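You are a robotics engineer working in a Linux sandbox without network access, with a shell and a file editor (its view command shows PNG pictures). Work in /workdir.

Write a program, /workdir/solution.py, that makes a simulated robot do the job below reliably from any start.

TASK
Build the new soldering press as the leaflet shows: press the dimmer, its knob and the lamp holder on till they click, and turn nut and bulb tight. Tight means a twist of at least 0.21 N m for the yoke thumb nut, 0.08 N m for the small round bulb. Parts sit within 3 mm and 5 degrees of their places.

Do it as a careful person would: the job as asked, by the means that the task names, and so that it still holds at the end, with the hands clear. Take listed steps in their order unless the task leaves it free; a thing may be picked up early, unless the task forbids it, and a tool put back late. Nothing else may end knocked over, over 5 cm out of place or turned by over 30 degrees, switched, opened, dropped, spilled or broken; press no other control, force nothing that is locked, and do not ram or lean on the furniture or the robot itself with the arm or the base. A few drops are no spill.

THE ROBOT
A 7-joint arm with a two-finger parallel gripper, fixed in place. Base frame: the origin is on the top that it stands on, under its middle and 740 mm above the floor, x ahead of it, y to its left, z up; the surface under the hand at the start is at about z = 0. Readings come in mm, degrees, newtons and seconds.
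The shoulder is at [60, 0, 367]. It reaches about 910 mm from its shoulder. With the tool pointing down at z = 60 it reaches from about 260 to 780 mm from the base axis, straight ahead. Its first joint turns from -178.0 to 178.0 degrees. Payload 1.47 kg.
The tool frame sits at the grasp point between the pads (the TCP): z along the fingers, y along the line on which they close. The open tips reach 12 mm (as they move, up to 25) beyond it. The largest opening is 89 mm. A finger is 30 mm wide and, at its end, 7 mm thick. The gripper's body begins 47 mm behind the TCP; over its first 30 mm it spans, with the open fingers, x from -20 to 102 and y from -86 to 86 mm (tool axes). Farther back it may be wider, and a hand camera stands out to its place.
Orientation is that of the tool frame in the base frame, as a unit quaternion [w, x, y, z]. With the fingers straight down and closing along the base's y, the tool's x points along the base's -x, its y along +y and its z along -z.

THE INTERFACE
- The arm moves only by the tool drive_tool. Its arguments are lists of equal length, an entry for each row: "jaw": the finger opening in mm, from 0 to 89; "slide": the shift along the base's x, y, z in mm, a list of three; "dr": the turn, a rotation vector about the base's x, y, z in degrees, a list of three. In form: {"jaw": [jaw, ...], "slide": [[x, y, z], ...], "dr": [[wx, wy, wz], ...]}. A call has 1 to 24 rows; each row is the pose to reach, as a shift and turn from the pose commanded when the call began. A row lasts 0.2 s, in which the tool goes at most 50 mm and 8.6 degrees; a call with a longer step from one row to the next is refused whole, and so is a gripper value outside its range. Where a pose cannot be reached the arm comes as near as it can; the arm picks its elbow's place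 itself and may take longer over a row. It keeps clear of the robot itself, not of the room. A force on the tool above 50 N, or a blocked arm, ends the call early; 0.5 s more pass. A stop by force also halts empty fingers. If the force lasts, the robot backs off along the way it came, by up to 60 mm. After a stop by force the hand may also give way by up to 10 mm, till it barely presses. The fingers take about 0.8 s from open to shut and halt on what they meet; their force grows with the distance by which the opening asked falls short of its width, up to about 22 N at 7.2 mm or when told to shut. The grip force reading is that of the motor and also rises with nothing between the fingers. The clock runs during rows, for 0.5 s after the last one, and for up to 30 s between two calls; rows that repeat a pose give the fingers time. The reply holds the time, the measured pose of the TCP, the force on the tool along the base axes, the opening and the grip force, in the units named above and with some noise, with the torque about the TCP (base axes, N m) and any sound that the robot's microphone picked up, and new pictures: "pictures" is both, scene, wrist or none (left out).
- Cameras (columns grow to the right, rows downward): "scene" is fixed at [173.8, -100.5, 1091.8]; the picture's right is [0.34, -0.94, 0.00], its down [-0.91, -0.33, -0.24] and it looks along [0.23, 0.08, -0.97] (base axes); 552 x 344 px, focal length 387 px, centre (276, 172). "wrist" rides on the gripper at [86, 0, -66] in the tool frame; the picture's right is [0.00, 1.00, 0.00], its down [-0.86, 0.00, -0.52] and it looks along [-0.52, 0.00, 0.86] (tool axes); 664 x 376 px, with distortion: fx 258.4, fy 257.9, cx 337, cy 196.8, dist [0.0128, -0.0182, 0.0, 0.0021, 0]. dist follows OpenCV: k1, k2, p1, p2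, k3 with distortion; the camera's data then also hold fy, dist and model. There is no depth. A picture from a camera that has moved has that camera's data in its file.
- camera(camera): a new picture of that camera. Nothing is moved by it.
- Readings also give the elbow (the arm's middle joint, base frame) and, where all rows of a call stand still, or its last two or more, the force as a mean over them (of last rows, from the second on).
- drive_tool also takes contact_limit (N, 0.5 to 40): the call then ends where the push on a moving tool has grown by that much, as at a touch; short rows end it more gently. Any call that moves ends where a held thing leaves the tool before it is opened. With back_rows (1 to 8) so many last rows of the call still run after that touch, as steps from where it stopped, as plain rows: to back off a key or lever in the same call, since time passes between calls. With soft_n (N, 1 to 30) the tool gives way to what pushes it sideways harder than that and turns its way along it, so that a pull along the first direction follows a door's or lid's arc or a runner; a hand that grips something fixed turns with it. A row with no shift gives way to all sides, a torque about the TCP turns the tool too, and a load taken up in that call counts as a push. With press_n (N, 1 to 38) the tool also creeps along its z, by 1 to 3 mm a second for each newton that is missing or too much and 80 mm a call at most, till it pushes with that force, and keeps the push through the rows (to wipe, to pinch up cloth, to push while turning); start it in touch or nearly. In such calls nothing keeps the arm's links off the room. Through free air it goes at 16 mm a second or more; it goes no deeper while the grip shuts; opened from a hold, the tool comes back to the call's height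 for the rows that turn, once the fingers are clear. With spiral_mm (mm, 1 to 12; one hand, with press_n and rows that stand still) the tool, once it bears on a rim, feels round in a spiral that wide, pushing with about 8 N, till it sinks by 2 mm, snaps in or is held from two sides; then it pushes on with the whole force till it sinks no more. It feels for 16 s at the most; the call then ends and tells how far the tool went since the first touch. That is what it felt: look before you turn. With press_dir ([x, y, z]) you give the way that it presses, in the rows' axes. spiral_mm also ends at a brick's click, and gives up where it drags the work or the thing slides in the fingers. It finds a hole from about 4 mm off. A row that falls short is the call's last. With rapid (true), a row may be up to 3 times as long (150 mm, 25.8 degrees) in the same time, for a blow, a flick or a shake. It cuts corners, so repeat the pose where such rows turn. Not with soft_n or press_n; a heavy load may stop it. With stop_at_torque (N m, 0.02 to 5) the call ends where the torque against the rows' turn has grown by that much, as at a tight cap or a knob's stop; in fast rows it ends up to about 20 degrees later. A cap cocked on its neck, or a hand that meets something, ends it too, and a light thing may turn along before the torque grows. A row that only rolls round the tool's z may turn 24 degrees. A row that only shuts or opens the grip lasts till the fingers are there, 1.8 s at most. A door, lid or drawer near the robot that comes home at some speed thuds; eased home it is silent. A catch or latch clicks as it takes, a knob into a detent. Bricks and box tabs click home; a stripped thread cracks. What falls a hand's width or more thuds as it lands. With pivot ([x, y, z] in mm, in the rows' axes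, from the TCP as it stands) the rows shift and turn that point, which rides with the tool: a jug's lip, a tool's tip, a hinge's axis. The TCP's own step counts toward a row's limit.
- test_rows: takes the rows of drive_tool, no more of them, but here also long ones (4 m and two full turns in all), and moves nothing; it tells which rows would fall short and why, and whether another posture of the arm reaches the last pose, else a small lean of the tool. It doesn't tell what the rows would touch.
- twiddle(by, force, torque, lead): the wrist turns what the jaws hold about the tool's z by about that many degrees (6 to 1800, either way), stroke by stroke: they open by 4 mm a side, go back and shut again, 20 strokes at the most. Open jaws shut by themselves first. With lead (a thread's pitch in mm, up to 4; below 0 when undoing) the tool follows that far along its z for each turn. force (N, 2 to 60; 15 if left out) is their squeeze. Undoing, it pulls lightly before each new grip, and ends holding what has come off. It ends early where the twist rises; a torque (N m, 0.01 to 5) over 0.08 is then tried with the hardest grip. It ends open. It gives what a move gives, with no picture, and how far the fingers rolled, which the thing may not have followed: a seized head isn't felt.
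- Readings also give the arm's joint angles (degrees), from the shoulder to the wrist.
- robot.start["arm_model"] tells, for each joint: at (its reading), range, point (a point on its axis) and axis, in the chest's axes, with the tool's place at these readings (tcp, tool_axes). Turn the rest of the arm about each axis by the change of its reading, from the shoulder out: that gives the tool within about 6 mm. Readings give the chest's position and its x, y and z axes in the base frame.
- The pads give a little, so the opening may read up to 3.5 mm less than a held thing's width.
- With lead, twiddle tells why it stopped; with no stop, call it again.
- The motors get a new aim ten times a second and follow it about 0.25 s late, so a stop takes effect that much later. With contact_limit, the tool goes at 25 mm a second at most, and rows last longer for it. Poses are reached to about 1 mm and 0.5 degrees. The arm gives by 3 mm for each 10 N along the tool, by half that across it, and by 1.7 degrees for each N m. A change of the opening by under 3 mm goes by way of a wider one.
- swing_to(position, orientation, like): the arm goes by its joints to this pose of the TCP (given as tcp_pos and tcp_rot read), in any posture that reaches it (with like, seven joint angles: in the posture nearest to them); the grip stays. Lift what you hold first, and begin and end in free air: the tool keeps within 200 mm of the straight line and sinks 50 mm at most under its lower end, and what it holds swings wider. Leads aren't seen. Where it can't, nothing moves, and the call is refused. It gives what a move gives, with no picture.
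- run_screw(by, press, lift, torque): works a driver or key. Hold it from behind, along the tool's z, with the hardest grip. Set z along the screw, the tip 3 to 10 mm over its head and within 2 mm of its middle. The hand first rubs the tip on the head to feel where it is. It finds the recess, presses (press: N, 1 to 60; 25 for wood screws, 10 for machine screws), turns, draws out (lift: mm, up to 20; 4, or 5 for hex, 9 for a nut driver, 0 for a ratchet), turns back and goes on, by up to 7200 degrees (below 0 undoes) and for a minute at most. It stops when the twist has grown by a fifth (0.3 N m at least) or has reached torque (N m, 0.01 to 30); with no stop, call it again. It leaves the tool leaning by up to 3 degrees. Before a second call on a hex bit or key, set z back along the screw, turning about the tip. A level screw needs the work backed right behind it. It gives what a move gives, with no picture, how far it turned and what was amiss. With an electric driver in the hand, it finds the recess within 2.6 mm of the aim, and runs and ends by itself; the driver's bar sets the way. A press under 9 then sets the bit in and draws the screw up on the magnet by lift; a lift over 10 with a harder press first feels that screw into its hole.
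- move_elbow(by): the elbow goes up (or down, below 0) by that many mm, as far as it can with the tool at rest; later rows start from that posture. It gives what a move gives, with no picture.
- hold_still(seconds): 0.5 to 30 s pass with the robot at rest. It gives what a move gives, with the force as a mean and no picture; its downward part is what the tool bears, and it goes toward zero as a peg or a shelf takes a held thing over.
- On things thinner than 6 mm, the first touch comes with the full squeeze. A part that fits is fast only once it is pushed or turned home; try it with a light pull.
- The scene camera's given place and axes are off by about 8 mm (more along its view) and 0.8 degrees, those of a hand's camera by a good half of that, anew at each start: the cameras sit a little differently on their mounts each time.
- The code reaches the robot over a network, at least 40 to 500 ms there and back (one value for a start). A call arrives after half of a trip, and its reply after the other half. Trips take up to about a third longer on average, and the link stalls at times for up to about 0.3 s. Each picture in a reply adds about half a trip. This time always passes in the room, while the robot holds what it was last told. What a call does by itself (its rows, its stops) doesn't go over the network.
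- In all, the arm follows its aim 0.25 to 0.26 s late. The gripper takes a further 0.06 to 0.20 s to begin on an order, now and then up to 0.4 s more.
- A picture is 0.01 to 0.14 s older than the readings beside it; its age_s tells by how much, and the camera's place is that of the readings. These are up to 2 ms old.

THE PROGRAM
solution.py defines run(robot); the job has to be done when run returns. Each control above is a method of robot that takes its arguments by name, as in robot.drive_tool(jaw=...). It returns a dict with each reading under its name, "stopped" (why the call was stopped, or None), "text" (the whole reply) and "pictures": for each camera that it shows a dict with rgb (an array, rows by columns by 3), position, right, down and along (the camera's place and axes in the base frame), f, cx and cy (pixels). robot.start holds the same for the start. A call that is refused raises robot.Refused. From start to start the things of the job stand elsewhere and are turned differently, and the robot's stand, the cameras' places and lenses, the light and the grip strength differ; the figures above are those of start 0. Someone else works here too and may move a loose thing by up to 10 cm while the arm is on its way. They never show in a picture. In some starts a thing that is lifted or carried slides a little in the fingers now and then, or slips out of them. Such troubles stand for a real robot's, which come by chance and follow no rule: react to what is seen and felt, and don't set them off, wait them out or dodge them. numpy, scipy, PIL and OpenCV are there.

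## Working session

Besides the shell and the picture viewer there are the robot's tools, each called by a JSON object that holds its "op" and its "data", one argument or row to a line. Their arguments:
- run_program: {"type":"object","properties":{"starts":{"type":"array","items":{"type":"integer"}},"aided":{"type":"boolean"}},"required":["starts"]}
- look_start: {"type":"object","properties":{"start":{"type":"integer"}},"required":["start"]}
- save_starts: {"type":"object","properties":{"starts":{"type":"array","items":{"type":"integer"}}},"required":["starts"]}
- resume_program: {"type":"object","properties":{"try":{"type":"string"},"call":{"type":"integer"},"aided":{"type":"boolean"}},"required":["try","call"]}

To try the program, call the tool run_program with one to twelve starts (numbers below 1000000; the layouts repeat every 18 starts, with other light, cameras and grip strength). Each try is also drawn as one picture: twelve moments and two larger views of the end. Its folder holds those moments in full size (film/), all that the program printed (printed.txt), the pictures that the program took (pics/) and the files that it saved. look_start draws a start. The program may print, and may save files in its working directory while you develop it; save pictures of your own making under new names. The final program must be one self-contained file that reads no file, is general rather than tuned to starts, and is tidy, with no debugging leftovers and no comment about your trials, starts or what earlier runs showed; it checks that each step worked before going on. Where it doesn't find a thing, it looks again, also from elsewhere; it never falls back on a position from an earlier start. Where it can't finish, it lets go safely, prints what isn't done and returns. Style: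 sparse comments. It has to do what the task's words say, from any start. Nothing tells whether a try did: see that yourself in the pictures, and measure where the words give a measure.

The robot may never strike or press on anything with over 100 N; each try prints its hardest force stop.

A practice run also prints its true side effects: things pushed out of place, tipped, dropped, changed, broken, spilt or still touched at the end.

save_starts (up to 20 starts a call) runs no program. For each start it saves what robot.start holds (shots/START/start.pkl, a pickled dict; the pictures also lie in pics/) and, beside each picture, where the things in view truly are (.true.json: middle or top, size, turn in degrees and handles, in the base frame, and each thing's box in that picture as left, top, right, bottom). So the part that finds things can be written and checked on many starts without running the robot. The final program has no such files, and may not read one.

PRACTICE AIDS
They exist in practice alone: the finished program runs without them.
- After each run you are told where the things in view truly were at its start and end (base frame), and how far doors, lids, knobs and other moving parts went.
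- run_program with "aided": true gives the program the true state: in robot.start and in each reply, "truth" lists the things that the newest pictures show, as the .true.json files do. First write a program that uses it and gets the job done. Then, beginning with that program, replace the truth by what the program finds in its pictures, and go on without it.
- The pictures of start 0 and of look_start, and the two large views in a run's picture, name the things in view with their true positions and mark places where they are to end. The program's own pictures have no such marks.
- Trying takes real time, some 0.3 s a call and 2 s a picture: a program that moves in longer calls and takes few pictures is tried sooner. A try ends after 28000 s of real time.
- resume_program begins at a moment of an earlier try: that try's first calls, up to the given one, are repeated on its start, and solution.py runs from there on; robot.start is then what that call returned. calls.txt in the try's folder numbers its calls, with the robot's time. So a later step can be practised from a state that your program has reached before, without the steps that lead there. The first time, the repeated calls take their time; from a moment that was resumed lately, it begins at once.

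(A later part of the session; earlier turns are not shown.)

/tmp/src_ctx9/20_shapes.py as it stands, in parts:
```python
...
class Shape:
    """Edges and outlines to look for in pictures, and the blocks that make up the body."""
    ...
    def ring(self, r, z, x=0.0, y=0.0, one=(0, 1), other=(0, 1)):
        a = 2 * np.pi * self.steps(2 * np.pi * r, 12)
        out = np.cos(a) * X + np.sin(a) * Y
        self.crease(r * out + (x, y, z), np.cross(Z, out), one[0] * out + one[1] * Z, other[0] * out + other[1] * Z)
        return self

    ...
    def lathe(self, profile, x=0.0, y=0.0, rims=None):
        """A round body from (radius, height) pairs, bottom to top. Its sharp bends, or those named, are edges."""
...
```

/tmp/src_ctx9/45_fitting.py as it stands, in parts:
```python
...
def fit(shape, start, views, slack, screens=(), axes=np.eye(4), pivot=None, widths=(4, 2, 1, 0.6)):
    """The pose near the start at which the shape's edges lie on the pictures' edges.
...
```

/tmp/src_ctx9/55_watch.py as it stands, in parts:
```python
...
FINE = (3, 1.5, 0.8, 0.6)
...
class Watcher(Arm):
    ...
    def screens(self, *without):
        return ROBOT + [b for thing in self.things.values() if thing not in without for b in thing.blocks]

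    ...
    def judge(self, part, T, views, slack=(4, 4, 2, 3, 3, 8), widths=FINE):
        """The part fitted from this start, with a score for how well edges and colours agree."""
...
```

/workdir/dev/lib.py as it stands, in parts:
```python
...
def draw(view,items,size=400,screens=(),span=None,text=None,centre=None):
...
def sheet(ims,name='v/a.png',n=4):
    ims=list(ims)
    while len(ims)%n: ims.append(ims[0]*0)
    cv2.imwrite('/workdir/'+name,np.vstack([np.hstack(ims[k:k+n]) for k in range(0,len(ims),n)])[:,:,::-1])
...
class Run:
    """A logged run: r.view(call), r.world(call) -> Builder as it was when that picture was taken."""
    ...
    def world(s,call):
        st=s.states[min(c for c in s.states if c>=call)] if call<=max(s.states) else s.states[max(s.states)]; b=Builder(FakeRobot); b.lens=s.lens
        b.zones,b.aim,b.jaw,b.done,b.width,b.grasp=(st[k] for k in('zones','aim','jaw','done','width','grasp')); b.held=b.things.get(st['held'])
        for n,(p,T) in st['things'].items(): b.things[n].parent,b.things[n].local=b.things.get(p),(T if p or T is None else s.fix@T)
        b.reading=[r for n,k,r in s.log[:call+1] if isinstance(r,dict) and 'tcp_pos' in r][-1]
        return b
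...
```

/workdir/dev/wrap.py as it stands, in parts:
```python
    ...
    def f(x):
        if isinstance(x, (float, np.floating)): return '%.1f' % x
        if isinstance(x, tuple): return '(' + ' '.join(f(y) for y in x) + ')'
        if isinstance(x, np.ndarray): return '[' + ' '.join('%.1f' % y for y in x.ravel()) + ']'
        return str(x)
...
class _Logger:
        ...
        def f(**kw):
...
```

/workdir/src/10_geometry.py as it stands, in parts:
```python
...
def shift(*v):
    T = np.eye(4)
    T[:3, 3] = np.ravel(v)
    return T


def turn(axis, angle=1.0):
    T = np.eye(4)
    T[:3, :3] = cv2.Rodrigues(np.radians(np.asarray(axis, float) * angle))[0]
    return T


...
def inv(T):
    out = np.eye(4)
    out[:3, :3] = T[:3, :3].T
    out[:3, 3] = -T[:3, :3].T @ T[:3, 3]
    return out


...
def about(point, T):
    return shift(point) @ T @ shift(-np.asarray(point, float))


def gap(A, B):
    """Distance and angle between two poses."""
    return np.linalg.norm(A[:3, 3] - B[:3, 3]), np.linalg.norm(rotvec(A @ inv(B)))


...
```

View /workdir/v/a.png

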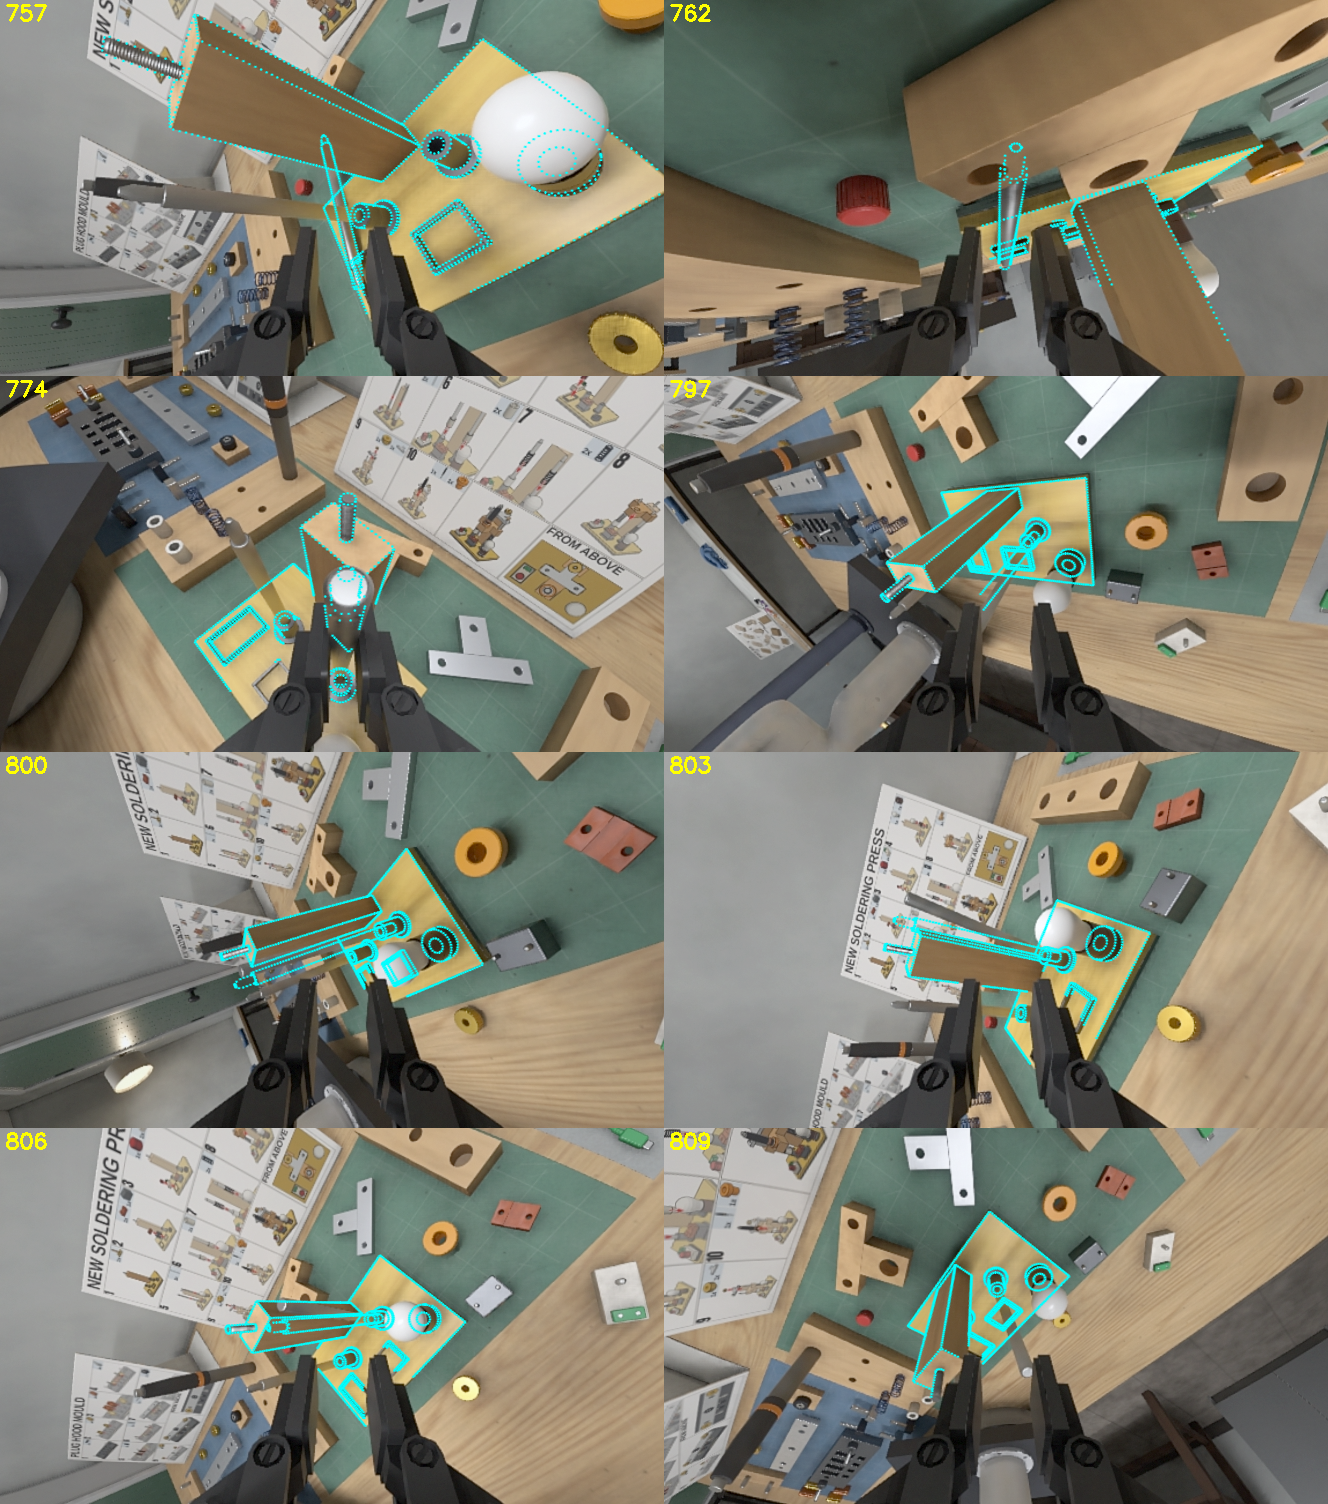

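```bash
cd /workdir && cat > dev/t21.py <<'E'
exec(open('/workdir/dev/lib.py').read())
r=Run(26,0)
print([c for c in sorted(r.views) if 740<c<780])
ims=[]
for cs in ([748],[751,757],[762],[757,762],[769],[774]):
    cs=[min(r.views,key=lambda k:abs(k-c)) for c in cs]
    b=r.world(cs[-1]+1 if cs[-1]<769 else cs[-1]); p=b.parts['right rod']; V=[r.views[c] for c in cs]
    T=p.pose; F=T@about(p.shape.middle,turn(X,180))
    out=[]
    for S in (T,F):
        best=max((b.judge(p,S@shift(0,0,d),V) for d in (-8,0,8)),key=lambda f:f.score)
        out.append('%.2f %.2f n%d %s'%(best.score,best.support,best.count,np.round(gap(best.pose,S),1)))
        ims.append(draw(V[0],[(p.shape,best.pose)],330,b.screens(p),text=str(cs)))
    print(cs,out)
sheet(ims,n=4)
E
python dev/t21.py | cut -c1-220; sed -n 1,211p src/45_fitting.py
```

```text
[742, 745, 748, 752, 757, 762, 769, 774]
[748] ['0.84 0.59 n57 [1.1 0.4]', '0.86 0.61 n56 [8.3 0.6]']
[752, 757] ['0.77 0.52 n206 [0.2 0.2]', '0.76 0.51 n221 [1.1 0.1]']
[762] ['0.72 0.47 n111 [8.6 1.2]', '0.72 0.47 n110 [1.4 0.6]']
[757, 762] ['0.72 0.47 n194 [7.7 0.7]', '0.72 0.47 n211 [3.8 0.9]']
[769] ['0.25 0.00 n0 [8. 0.]', '0.25 0.00 n0 [8. 0.]']
[774] ['0.59 0.34 n62 [11.6  0.5]', '0.68 0.52 n41 [2.7 0.6]']
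# ---------------------------------------------------------------- fitting shapes to pictures

def finger_blocks(opening):
    y, z = opening / 2, tip_reach(opening)
    one = [((-16.5, 16.5), (y - 0.6, y + 8), (z - 18, z + 1.2)), ((-17, 17), (y - 0.6, y + 15), (z - 45, z - 15)),
           ((-20, 20), (y - 1, y + 26), (z - 60, z - 38)), ((-20, 20), (y - 6, y + 44), (z - 100, z - 54))]
    return [block(x, sorted(side * np.array(ys)), zs) for x, ys, zs in one for side in (-1, 1)]


def likeness(rgb, colour):
    """How well pixels match a colour, from 0 to 1, whatever the shade or the glare."""
    def hue(c):
        r, g, b = np.moveaxis(np.log(c + 25), -1, 0)
        return (r - g) / 0.085, (b - g) / 0.13, (r + g) / 0.6

    seen = hue(np.asarray(rgb, np.float32))
    misses = [sum((a - b) ** 2 for a, b in zip(seen, hue(np.hypot(colour, glare, dtype=np.float32))))
              for glare in (0, 45, 75)]
    return np.exp(-0.5 * np.min(misses, 0))


class Lens:
    """Corrections to a camera's given place and to its colours."""

    def __init__(self):
        self.mount, self.drift, self.gain = np.eye(4), np.eye(4), np.ones(3, np.float32)
        self.pairs = [np.eye(3, 7)]

    def compare(self, place, tool):
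        """Learns how far, along the base's axes, the given places lie off those that the arm's readings imply."""
        self.pairs.append(np.column_stack([tool[:3, :3], np.eye(3), place - (tool @ CAMERA)[:3, 3]]))
        rows = np.vstack(self.pairs)
        self.drift = shift(-np.linalg.lstsq(rows[:, :6], rows[:, 6], rcond=None)[0][3:])


class View:
    def __init__(self, picture, lens, tool=None, opening=89.0):
        self.rgb = picture['rgb']
        self.given = frame(picture['right'], picture['down'], picture['along'], picture['position'])
        self.lens = lens
        self.focus = np.array([picture['f'], picture.get('fy', picture['f'])])
        self.centre = np.array([picture['cx'], picture['cy']]) - 0.5
        self.dist = picture.get('dist', np.zeros(5))
        self.size = np.array(self.rgb.shape[1::-1])
        self.tool = tool
        self.fingers = [] if tool is None else moved(tool, finger_blocks(opening))
        self.tone = cv2.GaussianBlur(np.sqrt(self.rgb.astype(np.float32) + 6) * 16, (0, 0), 0.6)

    @property
    def camera(self):
        return self.lens.drift @ self.given @ self.lens.mount

    @property
    def eye(self):
        return self.camera[:3, 3]

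    def project(self, points):
        p = apply(inv(self.camera), points)
        depth = np.maximum(p[..., 2], 1)
        x, y = np.clip(p[..., 0] / depth, -2, 2), np.clip(p[..., 1] / depth, -2, 2)
        k1, k2, p1, p2, k3 = self.dist
        r2 = x * x + y * y
        s = np.minimum(r2, 2.6)
        g = 1 + s * (k1 + s * (k2 + s * k3))
        bent = np.stack([x * g + 2 * p1 * x * y + p2 * (r2 + 2 * x * x),
                         y * g + 2 * p2 * x * y + p1 * (r2 + 2 * y * y)], -1)
        return self.centre + self.focus * bent

    def inside(self, pixels, margin=3):
        return ((pixels > margin) & (pixels < self.size - 1 - margin)).all(-1)

    def sample(self, image, pixels):
        return cv2.remap(image, pixels.astype(np.float32), None, cv2.INTER_LINEAR, borderMode=cv2.BORDER_REPLICATE)

    def on_plane(self, pixels, height):
        flat = (np.asarray(pixels, float) - self.centre) / self.focus
        rays = np.concatenate([flat, np.ones(flat.shape[:-1] + (1,))], -1) @ self.camera[:3, :3].T
        return self.eye + rays * (height - self.eye[2]) / np.minimum(rays[..., 2:], -1e-3)

    def open_sight(self, screens):
        """1 where neither the fingers nor the screens are in the picture."""
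        mask = np.ones(self.rgb.shape[:2], np.float32)
        for T, half, _ in self.fingers + list(screens):
            corners = apply(T, CORNERS * half)
            ahead = apply(inv(self.camera), corners)[:, 2] > 5
            if ahead.sum() > 2:
                cv2.fillConvexPoly(mask, cv2.convexHull(self.project(corners[ahead]).astype(np.int32)), 0)
        return mask

    def visible(self, shape, T, screens=()):
        points, across, shown = shape.contour(apply(inv(T), self.eye))
        points, across = apply(T, points), across @ T[:3, :3].T
        shown &= self.inside(self.project(points))
        own = moved(T, shape.blocks, -0.25)
        shown[shown] = ~hidden(points[shown], self.eye, own + self.fingers + list(screens))
        return points[shown], across[shown], shown

    def colours(self, shape, T, screens=()):
        """The colours seen on the shape's upward faces, and those it is painted with."""
        points, normals = apply(T, shape.spots[:, :3]), shape.spots[:, 3:6] @ T[:3, :3].T
        shown = (normals[:, 2] > (0.5 if shape.cover == 1 else -1)) & self.inside(self.project(points))
        shown &= (normals * unit(self.eye - points)).sum(1) > 0.35
        shown[shown] = ~hidden((points + normals)[shown], self.eye,
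                               moved(T, shape.blocks) + self.fingers + list(screens))
        columns, rows = np.round(self.project(points[shown])).astype(int).T
        return self.rgb[rows, columns] * self.lens.gain, shape.spots[shown, 6:]

    def edges_near(self, points, across, reach):
        """Offsets (px) and strengths of the edges found across each point, and how the offset moves with it."""
        pixels = self.project(points)
        slope = np.stack([self.project(points + 0.1 * e) - pixels for e in np.eye(3)], 2) * 10
        along = unit(np.einsum('nij,nj->ni', slope, np.cross(across, unit(self.eye - points))))
        normal = along[:, ::-1] * (1, -1)
        offsets = np.arange(-reach - 1.5, reach + 1.6, 0.5)
        track = pixels[:, None] + offsets[:, None] * normal[:, None]
        left, middle, right = (self.sample(self.tone, track + s * along[:, None]) for s in (-1.2, 0, 1.2))
        mean = (left + middle + right) / 3
        step = np.linalg.norm(mean[:, 2:] - mean[:, :-2], axis=2)
        sideways = np.linalg.norm(left - right, axis=2)[:, 1:-1] / 2.4
        a, b, c = step[:, :-2], step[:, 1:-1], step[:, 2:]
        peak = (b >= a) & (b > c)
        where = offsets[2:-2] + 0.25 * (a - c) / np.minimum(a - 2 * b + c, -1e-6) * peak
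        clean = np.maximum(b - 2 * sideways[:, 1:-1], 0)
        strength = peak * clean ** 2 / (clean ** 2 + 25) * (0.5 + 0.5 * b / (step.max(1, keepdims=True) + 1e-6))
        return where, strength, np.einsum('ni,nij->nj', normal, slope)


def pulls(where, strength, offset, width):
    """Each point's distance to its likeliest edge, and the trust in it."""
    miss = where - offset[:, None]
    weight = strength * np.exp(-0.5 * (miss / width) ** 2)
    total = weight.sum(1)
    return (weight * miss).sum(1) / (total + 1e-9), weight.max(1) * np.minimum(total / (total + 0.02), 1)


class Fit:
    def __init__(self, pose, support, count, spread):
        self.pose, self.support, self.count, self.spread = pose, support, count, spread


def fit(shape, start, views, slack, screens=(), axes=np.eye(4), pivot=None, widths=(4, 2, 1, 0.6)):
    """The pose near the start at which the shape's edges lie on the pictures' edges.

    slack holds the expected errors of the start: three shifts and three turns along the given axes.
    """
    pivot = apply(start, shape.creases[:, :3].mean(0)) if pivot is None else pivot
    basis = np.kron(np.eye(2), axes[:3, :3]) * np.multiply(slack, [1, 1, 1] + [np.pi / 180] * 3)
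    x, T = np.zeros(6), start
    for width in widths:
        rows, found = [], []
        for view in views:
            points, across, _ = view.visible(shape, T, screens)
            if len(points) > 3:
                where, strength, slope = view.edges_near(points, across, np.ceil(2.2 * width))
                rows.append(np.hstack([slope, np.cross(points - pivot - basis[:3] @ x, slope)]) @ basis)
                found.append((where, strength))
        if not rows:
            return Fit(start, 0.0, 0, np.array(slack, float))
        J, dx = np.vstack(rows), np.zeros(6)
        where, strength = (np.vstack(column) for column in zip(*found))
        for _ in range(6):
            miss, trust = pulls(where, strength, J @ dx, width)
            W = J.T * trust / (0.6 + 0.35 * width) ** 2
            H = W @ J + np.eye(6)
            dx = dx + np.linalg.solve(H, W @ miss - x - dx)
        x = x + dx
        twist = basis @ x
        T = shift(twist[:3]) @ about(pivot, turn(np.degrees(twist[3:]))) @ start
    trust = pulls(where, strength, J @ dx, 0.8)[1]
    return Fit(T, trust.mean(), len(trust), np.sqrt(np.diag(np.linalg.inv(H))) * slack)


def colour_match(shape, T, views, screens=()):
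    seen, painted = (np.vstack(column) for column in zip(*(view.colours(shape, T, screens) for view in views)))
    coats = [(painted == colour).all(1) for colour in np.unique(painted, axis=0)]
    shares = [likeness(seen[coat], painted[coat][0]).mean() for coat in coats]
    trust = min(1, len(seen) / 10)
    return trust * np.average(shares, weights=np.sqrt(np.sum(coats, 1))) + 0.5 * (1 - trust) if coats else 0.5


def calibrate(things, views, lens, widths):
    """Fits the camera's mount together with the places of things that stand on the bench."""
    poses = [T for _, T in things]
    slack = np.array([5, 5, 10, 0.015, 0.015, 0.015] + [30, 30, 0.5, 0.2] * len(things))
    x = np.zeros(len(slack))
    for width in widths:
        rows, found = [], []
        for view in views:
            for k, ((shape, _), T) in enumerate(zip(things, poses)):
                others = sum((moved(P, s.blocks) for (s, _), P in zip(things, poses) if P is not T), [])
                points, across, _ = view.visible(shape, T, others)
                if len(points) > 3:
                    where, strength, slope = view.edges_near(points, across, np.ceil(2.2 * width))
                    R = view.camera[:3, :3]
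                    J = np.zeros((len(points), len(slack)))
                    J[:, :6] = -np.hstack([slope @ R, np.cross(points - view.eye, slope) @ R])
                    J[:, 6 + 4 * k:10 + 4 * k] = np.column_stack([slope, np.cross(points - T[:3, 3], slope)[:, 2]])
                    rows.append(J * slack)
                    found.append((where, strength))
        J, dx = np.vstack(rows), np.zeros(len(slack))
        where, strength = (np.vstack(column) for column in zip(*found))
        for _ in range(6):
            miss, trust = pulls(where, strength, J @ dx, width)
            W = J.T * trust / (0.6 + 0.35 * width) ** 2
            dx = dx + np.linalg.solve(W @ J + np.eye(len(slack)), W @ miss - x - dx)
        x, step = x + dx, dx * slack
        lens.mount = lens.mount @ shift(step[:3]) @ turn(np.degrees(step[3:6]))
        poses = [shift(s[:3]) @ T @ turn(Z, np.degrees(s[3])) for s, T in zip(step[6:].reshape(-1, 4), poses)]
    return poses, pulls(where, strength, J @ dx, 0.8)[1].mean()
```

View /workdir/v/a.png

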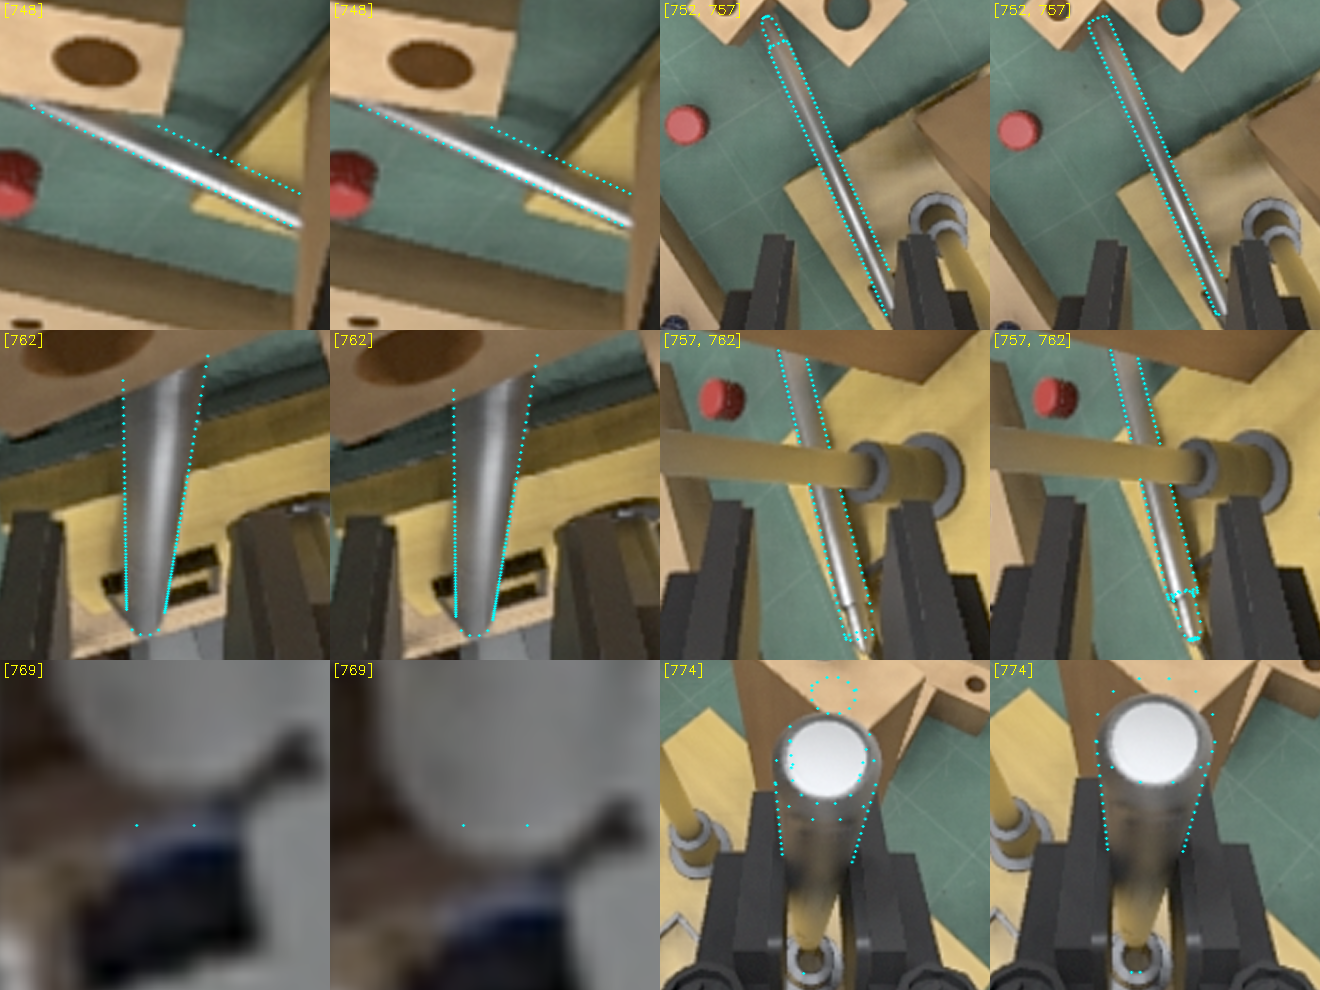

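```bash
cd /workdir && sed -n 1,202p src/20_shapes.py; cat dev/sub.py
```

```text
# ---------------------------------------------------------------- shapes

CORNERS = np.array([(x, y, z) for x in (-1, 1) for y in (-1, 1) for z in (-1, 1)])


def block(x, y, z):
    low, high = np.array([x, y, z], float).T
    return shift((low + high) / 2), (high - low) / 2, False


def post(r, z, x=0.0, y=0.0):
    return shift(x, y, sum(z) / 2), np.array([r, r, (z[1] - z[0]) / 2]), True


def moved(T, blocks, grow=0.0):
    return [(T @ B, half + grow, is_round) for B, half, is_round in blocks]


class Shape:
    """Edges and outlines to look for in pictures, and the blocks that make up the body."""

    def __init__(self, pitch=2.5, cover=1.0):
        self.pitch = pitch
        self.cover = cover  # the share of its outline that an open coil fills
        self.creases = np.zeros((0, 12))  # point, direction, normals of the two faces
        self.flanks = np.zeros((0, 6))  # axis x, y, height, radius, normal's radial and axial part
        self.domes = []
        self.blocks = []
        self.holes = []
        self.coats = {}

    def steps(self, length, least=1):
        n = max(least, int(length / self.pitch + 0.37))
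        return (np.arange(n)[:, None] + 0.5) / n

    def crease(self, *columns):
        self.creases = np.vstack([self.creases, np.hstack(np.broadcast_arrays(*columns))])

    def edge(self, a, b, one, other):
        a, b = np.array(a, float), np.array(b, float)
        self.crease(a + self.steps(np.linalg.norm(b - a)) * (b - a), unit(b - a), one, other)

    def ring(self, r, z, x=0.0, y=0.0, one=(0, 1), other=(0, 1)):
        a = 2 * np.pi * self.steps(2 * np.pi * r, 12)
        out = np.cos(a) * X + np.sin(a) * Y
        self.crease(r * out + (x, y, z), np.cross(Z, out), one[0] * out + one[1] * Z, other[0] * out + other[1] * Z)
        return self

    def bore(self, r, z, x=0.0, y=0.0, ends=(0, 1)):
        self.holes.append(post(r, z, x, y))
        for end in ends:
            self.ring(r, z[end], x, y, (0, 2 * end - 1), (0, 2 * end - 1))
        return self

    def paint(self, colour):
        """Gives this colour to the blocks that have none yet."""
        for i in range(len(self.blocks)):
            self.coats.setdefault(i, colour)
        return self

    @cached_property
    def bounds(self):
        points = np.vstack([self.creases[:, :3]] + [apply(T, CORNERS * half) for T, half, _ in self.blocks])
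        return np.array([points.min(0), points.max(0)])

    @property
    def middle(self):
        return self.bounds.mean(0)

    @cached_property
    def balls(self):
        """Spheres that roughly fill the body."""
        found = []
        for T, half, is_round in self.blocks:
            r = half[0] if is_round and half[2] > half[0] else min(half.min(), 8)
            axes = [np.linspace(r - h, h - r, int(np.ceil(2 * (h - r) / max(r, 6))) + 1) for h in half]
            p = np.stack(np.meshgrid(*axes), -1).reshape(-1, 3)
            if is_round:
                p[:, :2] *= np.minimum(1, (half[0] - r) / (np.hypot(p[:, :1], p[:, 1:2]) + 1e-9))
            found.append(np.column_stack([apply(T, p), np.full(len(p), r)]))
        return np.vstack(found)

    @cached_property
    def spots(self):
        """Points on the painted faces: place, normal, colour."""
        rng, found = np.random.default_rng(0), [np.zeros((0, 9))]
        for i, colour in self.coats.items():
            T, half, is_round = self.blocks[i]
            areas = np.array([half[1] * half[2], half[0] * half[2], half[0] * half[1]])
            n = int(8 * areas.sum() / self.pitch ** 2 / 3) + 1
            normal = np.eye(3)[rng.choice(3, n, p=areas / areas.sum())] * rng.choice((-1, 1), (n, 1))
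            p = np.where(normal, normal * half, rng.uniform(-1, 1, (n, 3)) * np.maximum(half - 1.5, 0))
            if is_round:
                out, side = unit(rng.normal(size=(n, 3)) * (1, 1, 0)), normal[:, 2:] == 0
                p = out * np.where(side, half[0], (half[0] - 1.5) * np.sqrt(rng.random((n, 1)))) + p * Z
                normal = np.where(side, out, normal)
            p = apply(T, p)
            others = self.blocks[:i] + self.blocks[i + 1:] + self.holes
            free = clearance(np.column_stack([p + normal, np.zeros(n)])[:, None], others) > 0.9
            found.append(np.hstack([p, normal @ T[:3, :3].T, np.tile(colour, (n, 1))])[free])
        return np.vstack(found)

    def prism(self, corners, z, foot=True):
        corners = np.column_stack([corners, np.zeros(len(corners))])
        sides = unit(np.cross(np.roll(corners, -1, 0) - corners, Z))
        for i, a in enumerate(corners):
            b = corners[(i + 1) % len(corners)]
            self.edge(a + z[1] * Z, b + z[1] * Z, sides[i], Z)
            if foot:
                self.edge(a + z[0] * Z, b + z[0] * Z, sides[i], -Z)
                self.edge(a + z[0] * Z, a + z[1] * Z, sides[i], sides[i - 1])
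        return self

    def box(self, x, y, z, foot=True):
        self.blocks.append(block(x, y, z))
        return self.prism([(x[0], y[0]), (x[1], y[0]), (x[1], y[1]), (x[0], y[1])], z, foot)

    def tee(self, half_bar, half_depth, half_stem, stem_end, height):
        a, b, c = half_bar, half_depth, half_stem
        side = np.sign(stem_end)
        corners = side * np.array([(-a, -b), (a, -b), (a, b), (c, b), (c, abs(stem_end)), (-c, abs(stem_end)),
                                   (-c, b), (-a, b)])
        self.blocks += [block((-a, a), (-b, b), (0, height)), block((-c, c), sorted((0, stem_end)), (0, height))]
        return self.prism(corners, (0, height))

    def lathe(self, profile, x=0.0, y=0.0, rims=None):
        """A round body from (radius, height) pairs, bottom to top. Its sharp bends, or those named, are edges."""
        p = np.array([(0, profile[0][1])] + list(profile) + [(0, profile[-1][1])], float)
        along = np.diff(p, axis=0)
        normal = unit(along[:, ::-1] * (1, -1))
        for i in range(len(along)):
            if (i and normal[i] @ normal[i - 1] < 0.8) if rims is None else i in rims:
                self.ring(p[i, 0], p[i, 1], x, y, normal[i - 1], normal[i])
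            if along[i, 1] > 0:
                spots = p[i] + self.steps(np.linalg.norm(along[i])) * along[i]
                self.flanks = np.vstack([self.flanks] + [(x, y, z, r, *normal[i]) for r, z in spots])
                self.blocks.append(post(min(p[i:i + 2, 0]), p[i:i + 2, 1], x, y))
        return self

    def dome(self, r, z, lowest):
        self.domes.append((r, z, lowest))
        self.blocks += [post(0.8 * r, (z - 0.6 * r, z + 0.6 * r)), post(0.98 * r, (z - 0.2 * r, z + 0.2 * r))]
        return self

    def add(self, other, T):
        creases = np.hstack([apply(T, other.creases[:, :3])] +
                            [other.creases[:, k:k + 3] @ T[:3, :3].T for k in (3, 6, 9)])
        self.creases = np.vstack([self.creases, creases])
        self.flanks = np.vstack([self.flanks, np.hstack([apply(T, other.flanks[:, :3]), other.flanks[:, 3:]])])
        self.blocks += moved(T, other.blocks)
        return self

    def contour(self, eye):
        """Points on the edges, the directions across them, and which face the eye."""
        c = self.creases
        sight = unit(eye - c[:, :3])
        facing = np.column_stack([(c[:, 6:9] * sight).sum(1), (c[:, 9:] * sight).sum(1)])
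        points, across = [c[:, :3]], [unit(np.cross(c[:, 3:6], sight))]
        shown = [(facing.max(1) > 0.08) & (np.abs((c[:, 3:6] * sight).sum(1)) < 0.95)]
        f = self.flanks
        d = eye - f[:, :3]
        cos = (f[:, 3] - f[:, 5] * d[:, 2] / f[:, 4]) / np.maximum(np.hypot(d[:, 0], d[:, 1]), 1e-6)
        for side in (-1, 1):
            a = (np.arctan2(d[:, 1], d[:, 0]) + side * np.arccos(np.clip(cos, -1, 1)))[:, None]
            out = np.cos(a) * X + np.sin(a) * Y
            points.append(f[:, :3] + f[:, 3:4] * out)
            across.append(f[:, 4:5] * out + f[:, 5:] * Z)
            shown.append((np.abs(cos) < 0.95) & (np.abs(unit(d)[:, 2]) < 0.975))
        for r, z, lowest in self.domes:
            d = eye - z * Z
            lean = r / np.linalg.norm(d)
            a = 2 * np.pi * self.steps(2 * np.pi * r)
            out = apply(swing_onto(Z, d), np.sqrt(1 - lean ** 2) * (np.cos(a) * X + np.sin(a) * Y) + lean * Z)
            points.append(z * Z + r * out)
            across.append(out)
            shown.append(points[-1][:, 2] > lowest)
        return np.vstack(points), np.vstack(across), np.concatenate(shown)


def hidden(points, eye, blocks):
    """Which points have a block between them and the eye."""
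    if not blocks or not len(points):
        return np.zeros(len(points), bool)
    T, half, is_round = (np.array(column) for column in zip(*blocks))
    middle = points.mean(0)
    sight = unit(eye - middle)
    offset = T[:, :3, 3] - middle
    off_line = np.linalg.norm(offset - np.maximum(offset @ sight, 0)[:, None] * sight, axis=1)
    near = off_line < np.linalg.norm(half, axis=1) + np.linalg.norm(points - middle, axis=1).max()
    T, half, is_round = T[near], half[near][:, None], is_round[near]
    p = (points - T[:, None, :3, 3]) @ T[:, :3, :3]
    d = (eye - T[:, None, :3, 3]) @ T[:, :3, :3] - p + 1e-7
    a, b = (-half - p) / d, (half - p) / d
    enter, leave = np.minimum(a, b).max(2), np.maximum(a, b).min(2)
    p, d, r = p[is_round, :, :2], d[is_round, :, :2], half[is_round, :, 0]
    dd, pd = (d * d).sum(2), (p * d).sum(2)
    root = np.sqrt(np.maximum(pd * pd - dd * ((p * p).sum(2) - r * r), 0))
    enter[is_round] = np.maximum(enter[is_round], (-pd - root) / dd)
    leave[is_round] = np.minimum(leave[is_round], (-pd + root) / dd)
    return (np.maximum(enter, 0) + 1e-4 < np.minimum(leave, 1)).any(0)


def sub(path, *pairs):
    path='/workdir/'+path; s=open(path).read()
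    for a,b in pairs:
        assert s.count(a)==1,(path,a,s.count(a))
        s=s.replace(a,b)
    open(path,'w').write(s)
def cut(path,a,b,new):
    path='/workdir/'+path; s=open(path).read(); i=s.index(a); j=s.index(b,i) if b else len(s)
    open(path,'w').write(s[:i]+new+s[j:])
```

```bash
cd /workdir && cat > dev/t21.py <<'E'
exec(open('/workdir/dev/lib.py').read())
r=Run(26,0)
ENDS=(Shape(1).lathe([(4.6,0),(6,1.4),(6,17)],rims=[1]), Shape(1).lathe([(4,180),(4,193),(2,197)],rims=[3]).ring(6,180,one=(1,0)))
ims=[]
for cs in ([752],[757],[752,757]):
    b=r.world(758); p=b.parts['right rod']; V=[r.views[c] for c in cs]
    T=p.pose; F=T@about(p.shape.middle,turn(X,180))
    for S in (T,F):
        fs=[max((fit(e,S@shift(0,0,d),V,(.5,.5,2,.1,.1,.1),b.screens(p),S,widths=FINE[1:]) for d in (-8,-4,0,4,8)),key=lambda f:f.support) for e in ENDS]
        print(cs,['%.2f n%d %s'%(f.support,f.count,(inv(S)@f.pose)[:3,3]) for f in fs])
        if len(cs)==1:
            for e,f in zip(ENDS,fs): ims.append(draw(V[0],[(e,f.pose)],300,b.screens(p),span=50,text=str(cs)))
sheet(ims,n=4)
E
python dev/t21.py | cut -c1-220
```

```text
[752] ['0.53 n9 [0.65 0.1  4.  ]', '0.29 n55 [-1.58 -0.15 -6.11]']
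[752] ['0.56 n45 [-0.08  0.    9.  ]', '0.24 n14 [-0.51  0.07 -7.91]']
[757] ['0.29 n54 [-0.16 -0.15  8.  ]', '0.00 n0 [ 0.  0. -8.]']
[757] ['0.00 n0 [-0.  0. -8.]', '0.32 n70 [-0.15  0.04 -0.4 ]']
[752, 757] ['0.26 n63 [-0.19 -0.19  8.95]', '0.29 n55 [-1.58 -0.15 -6.11]']
[752, 757] ['0.56 n45 [-0.08  0.    9.  ]', '0.32 n70 [-0.15  0.04 -0.4 ]']
```

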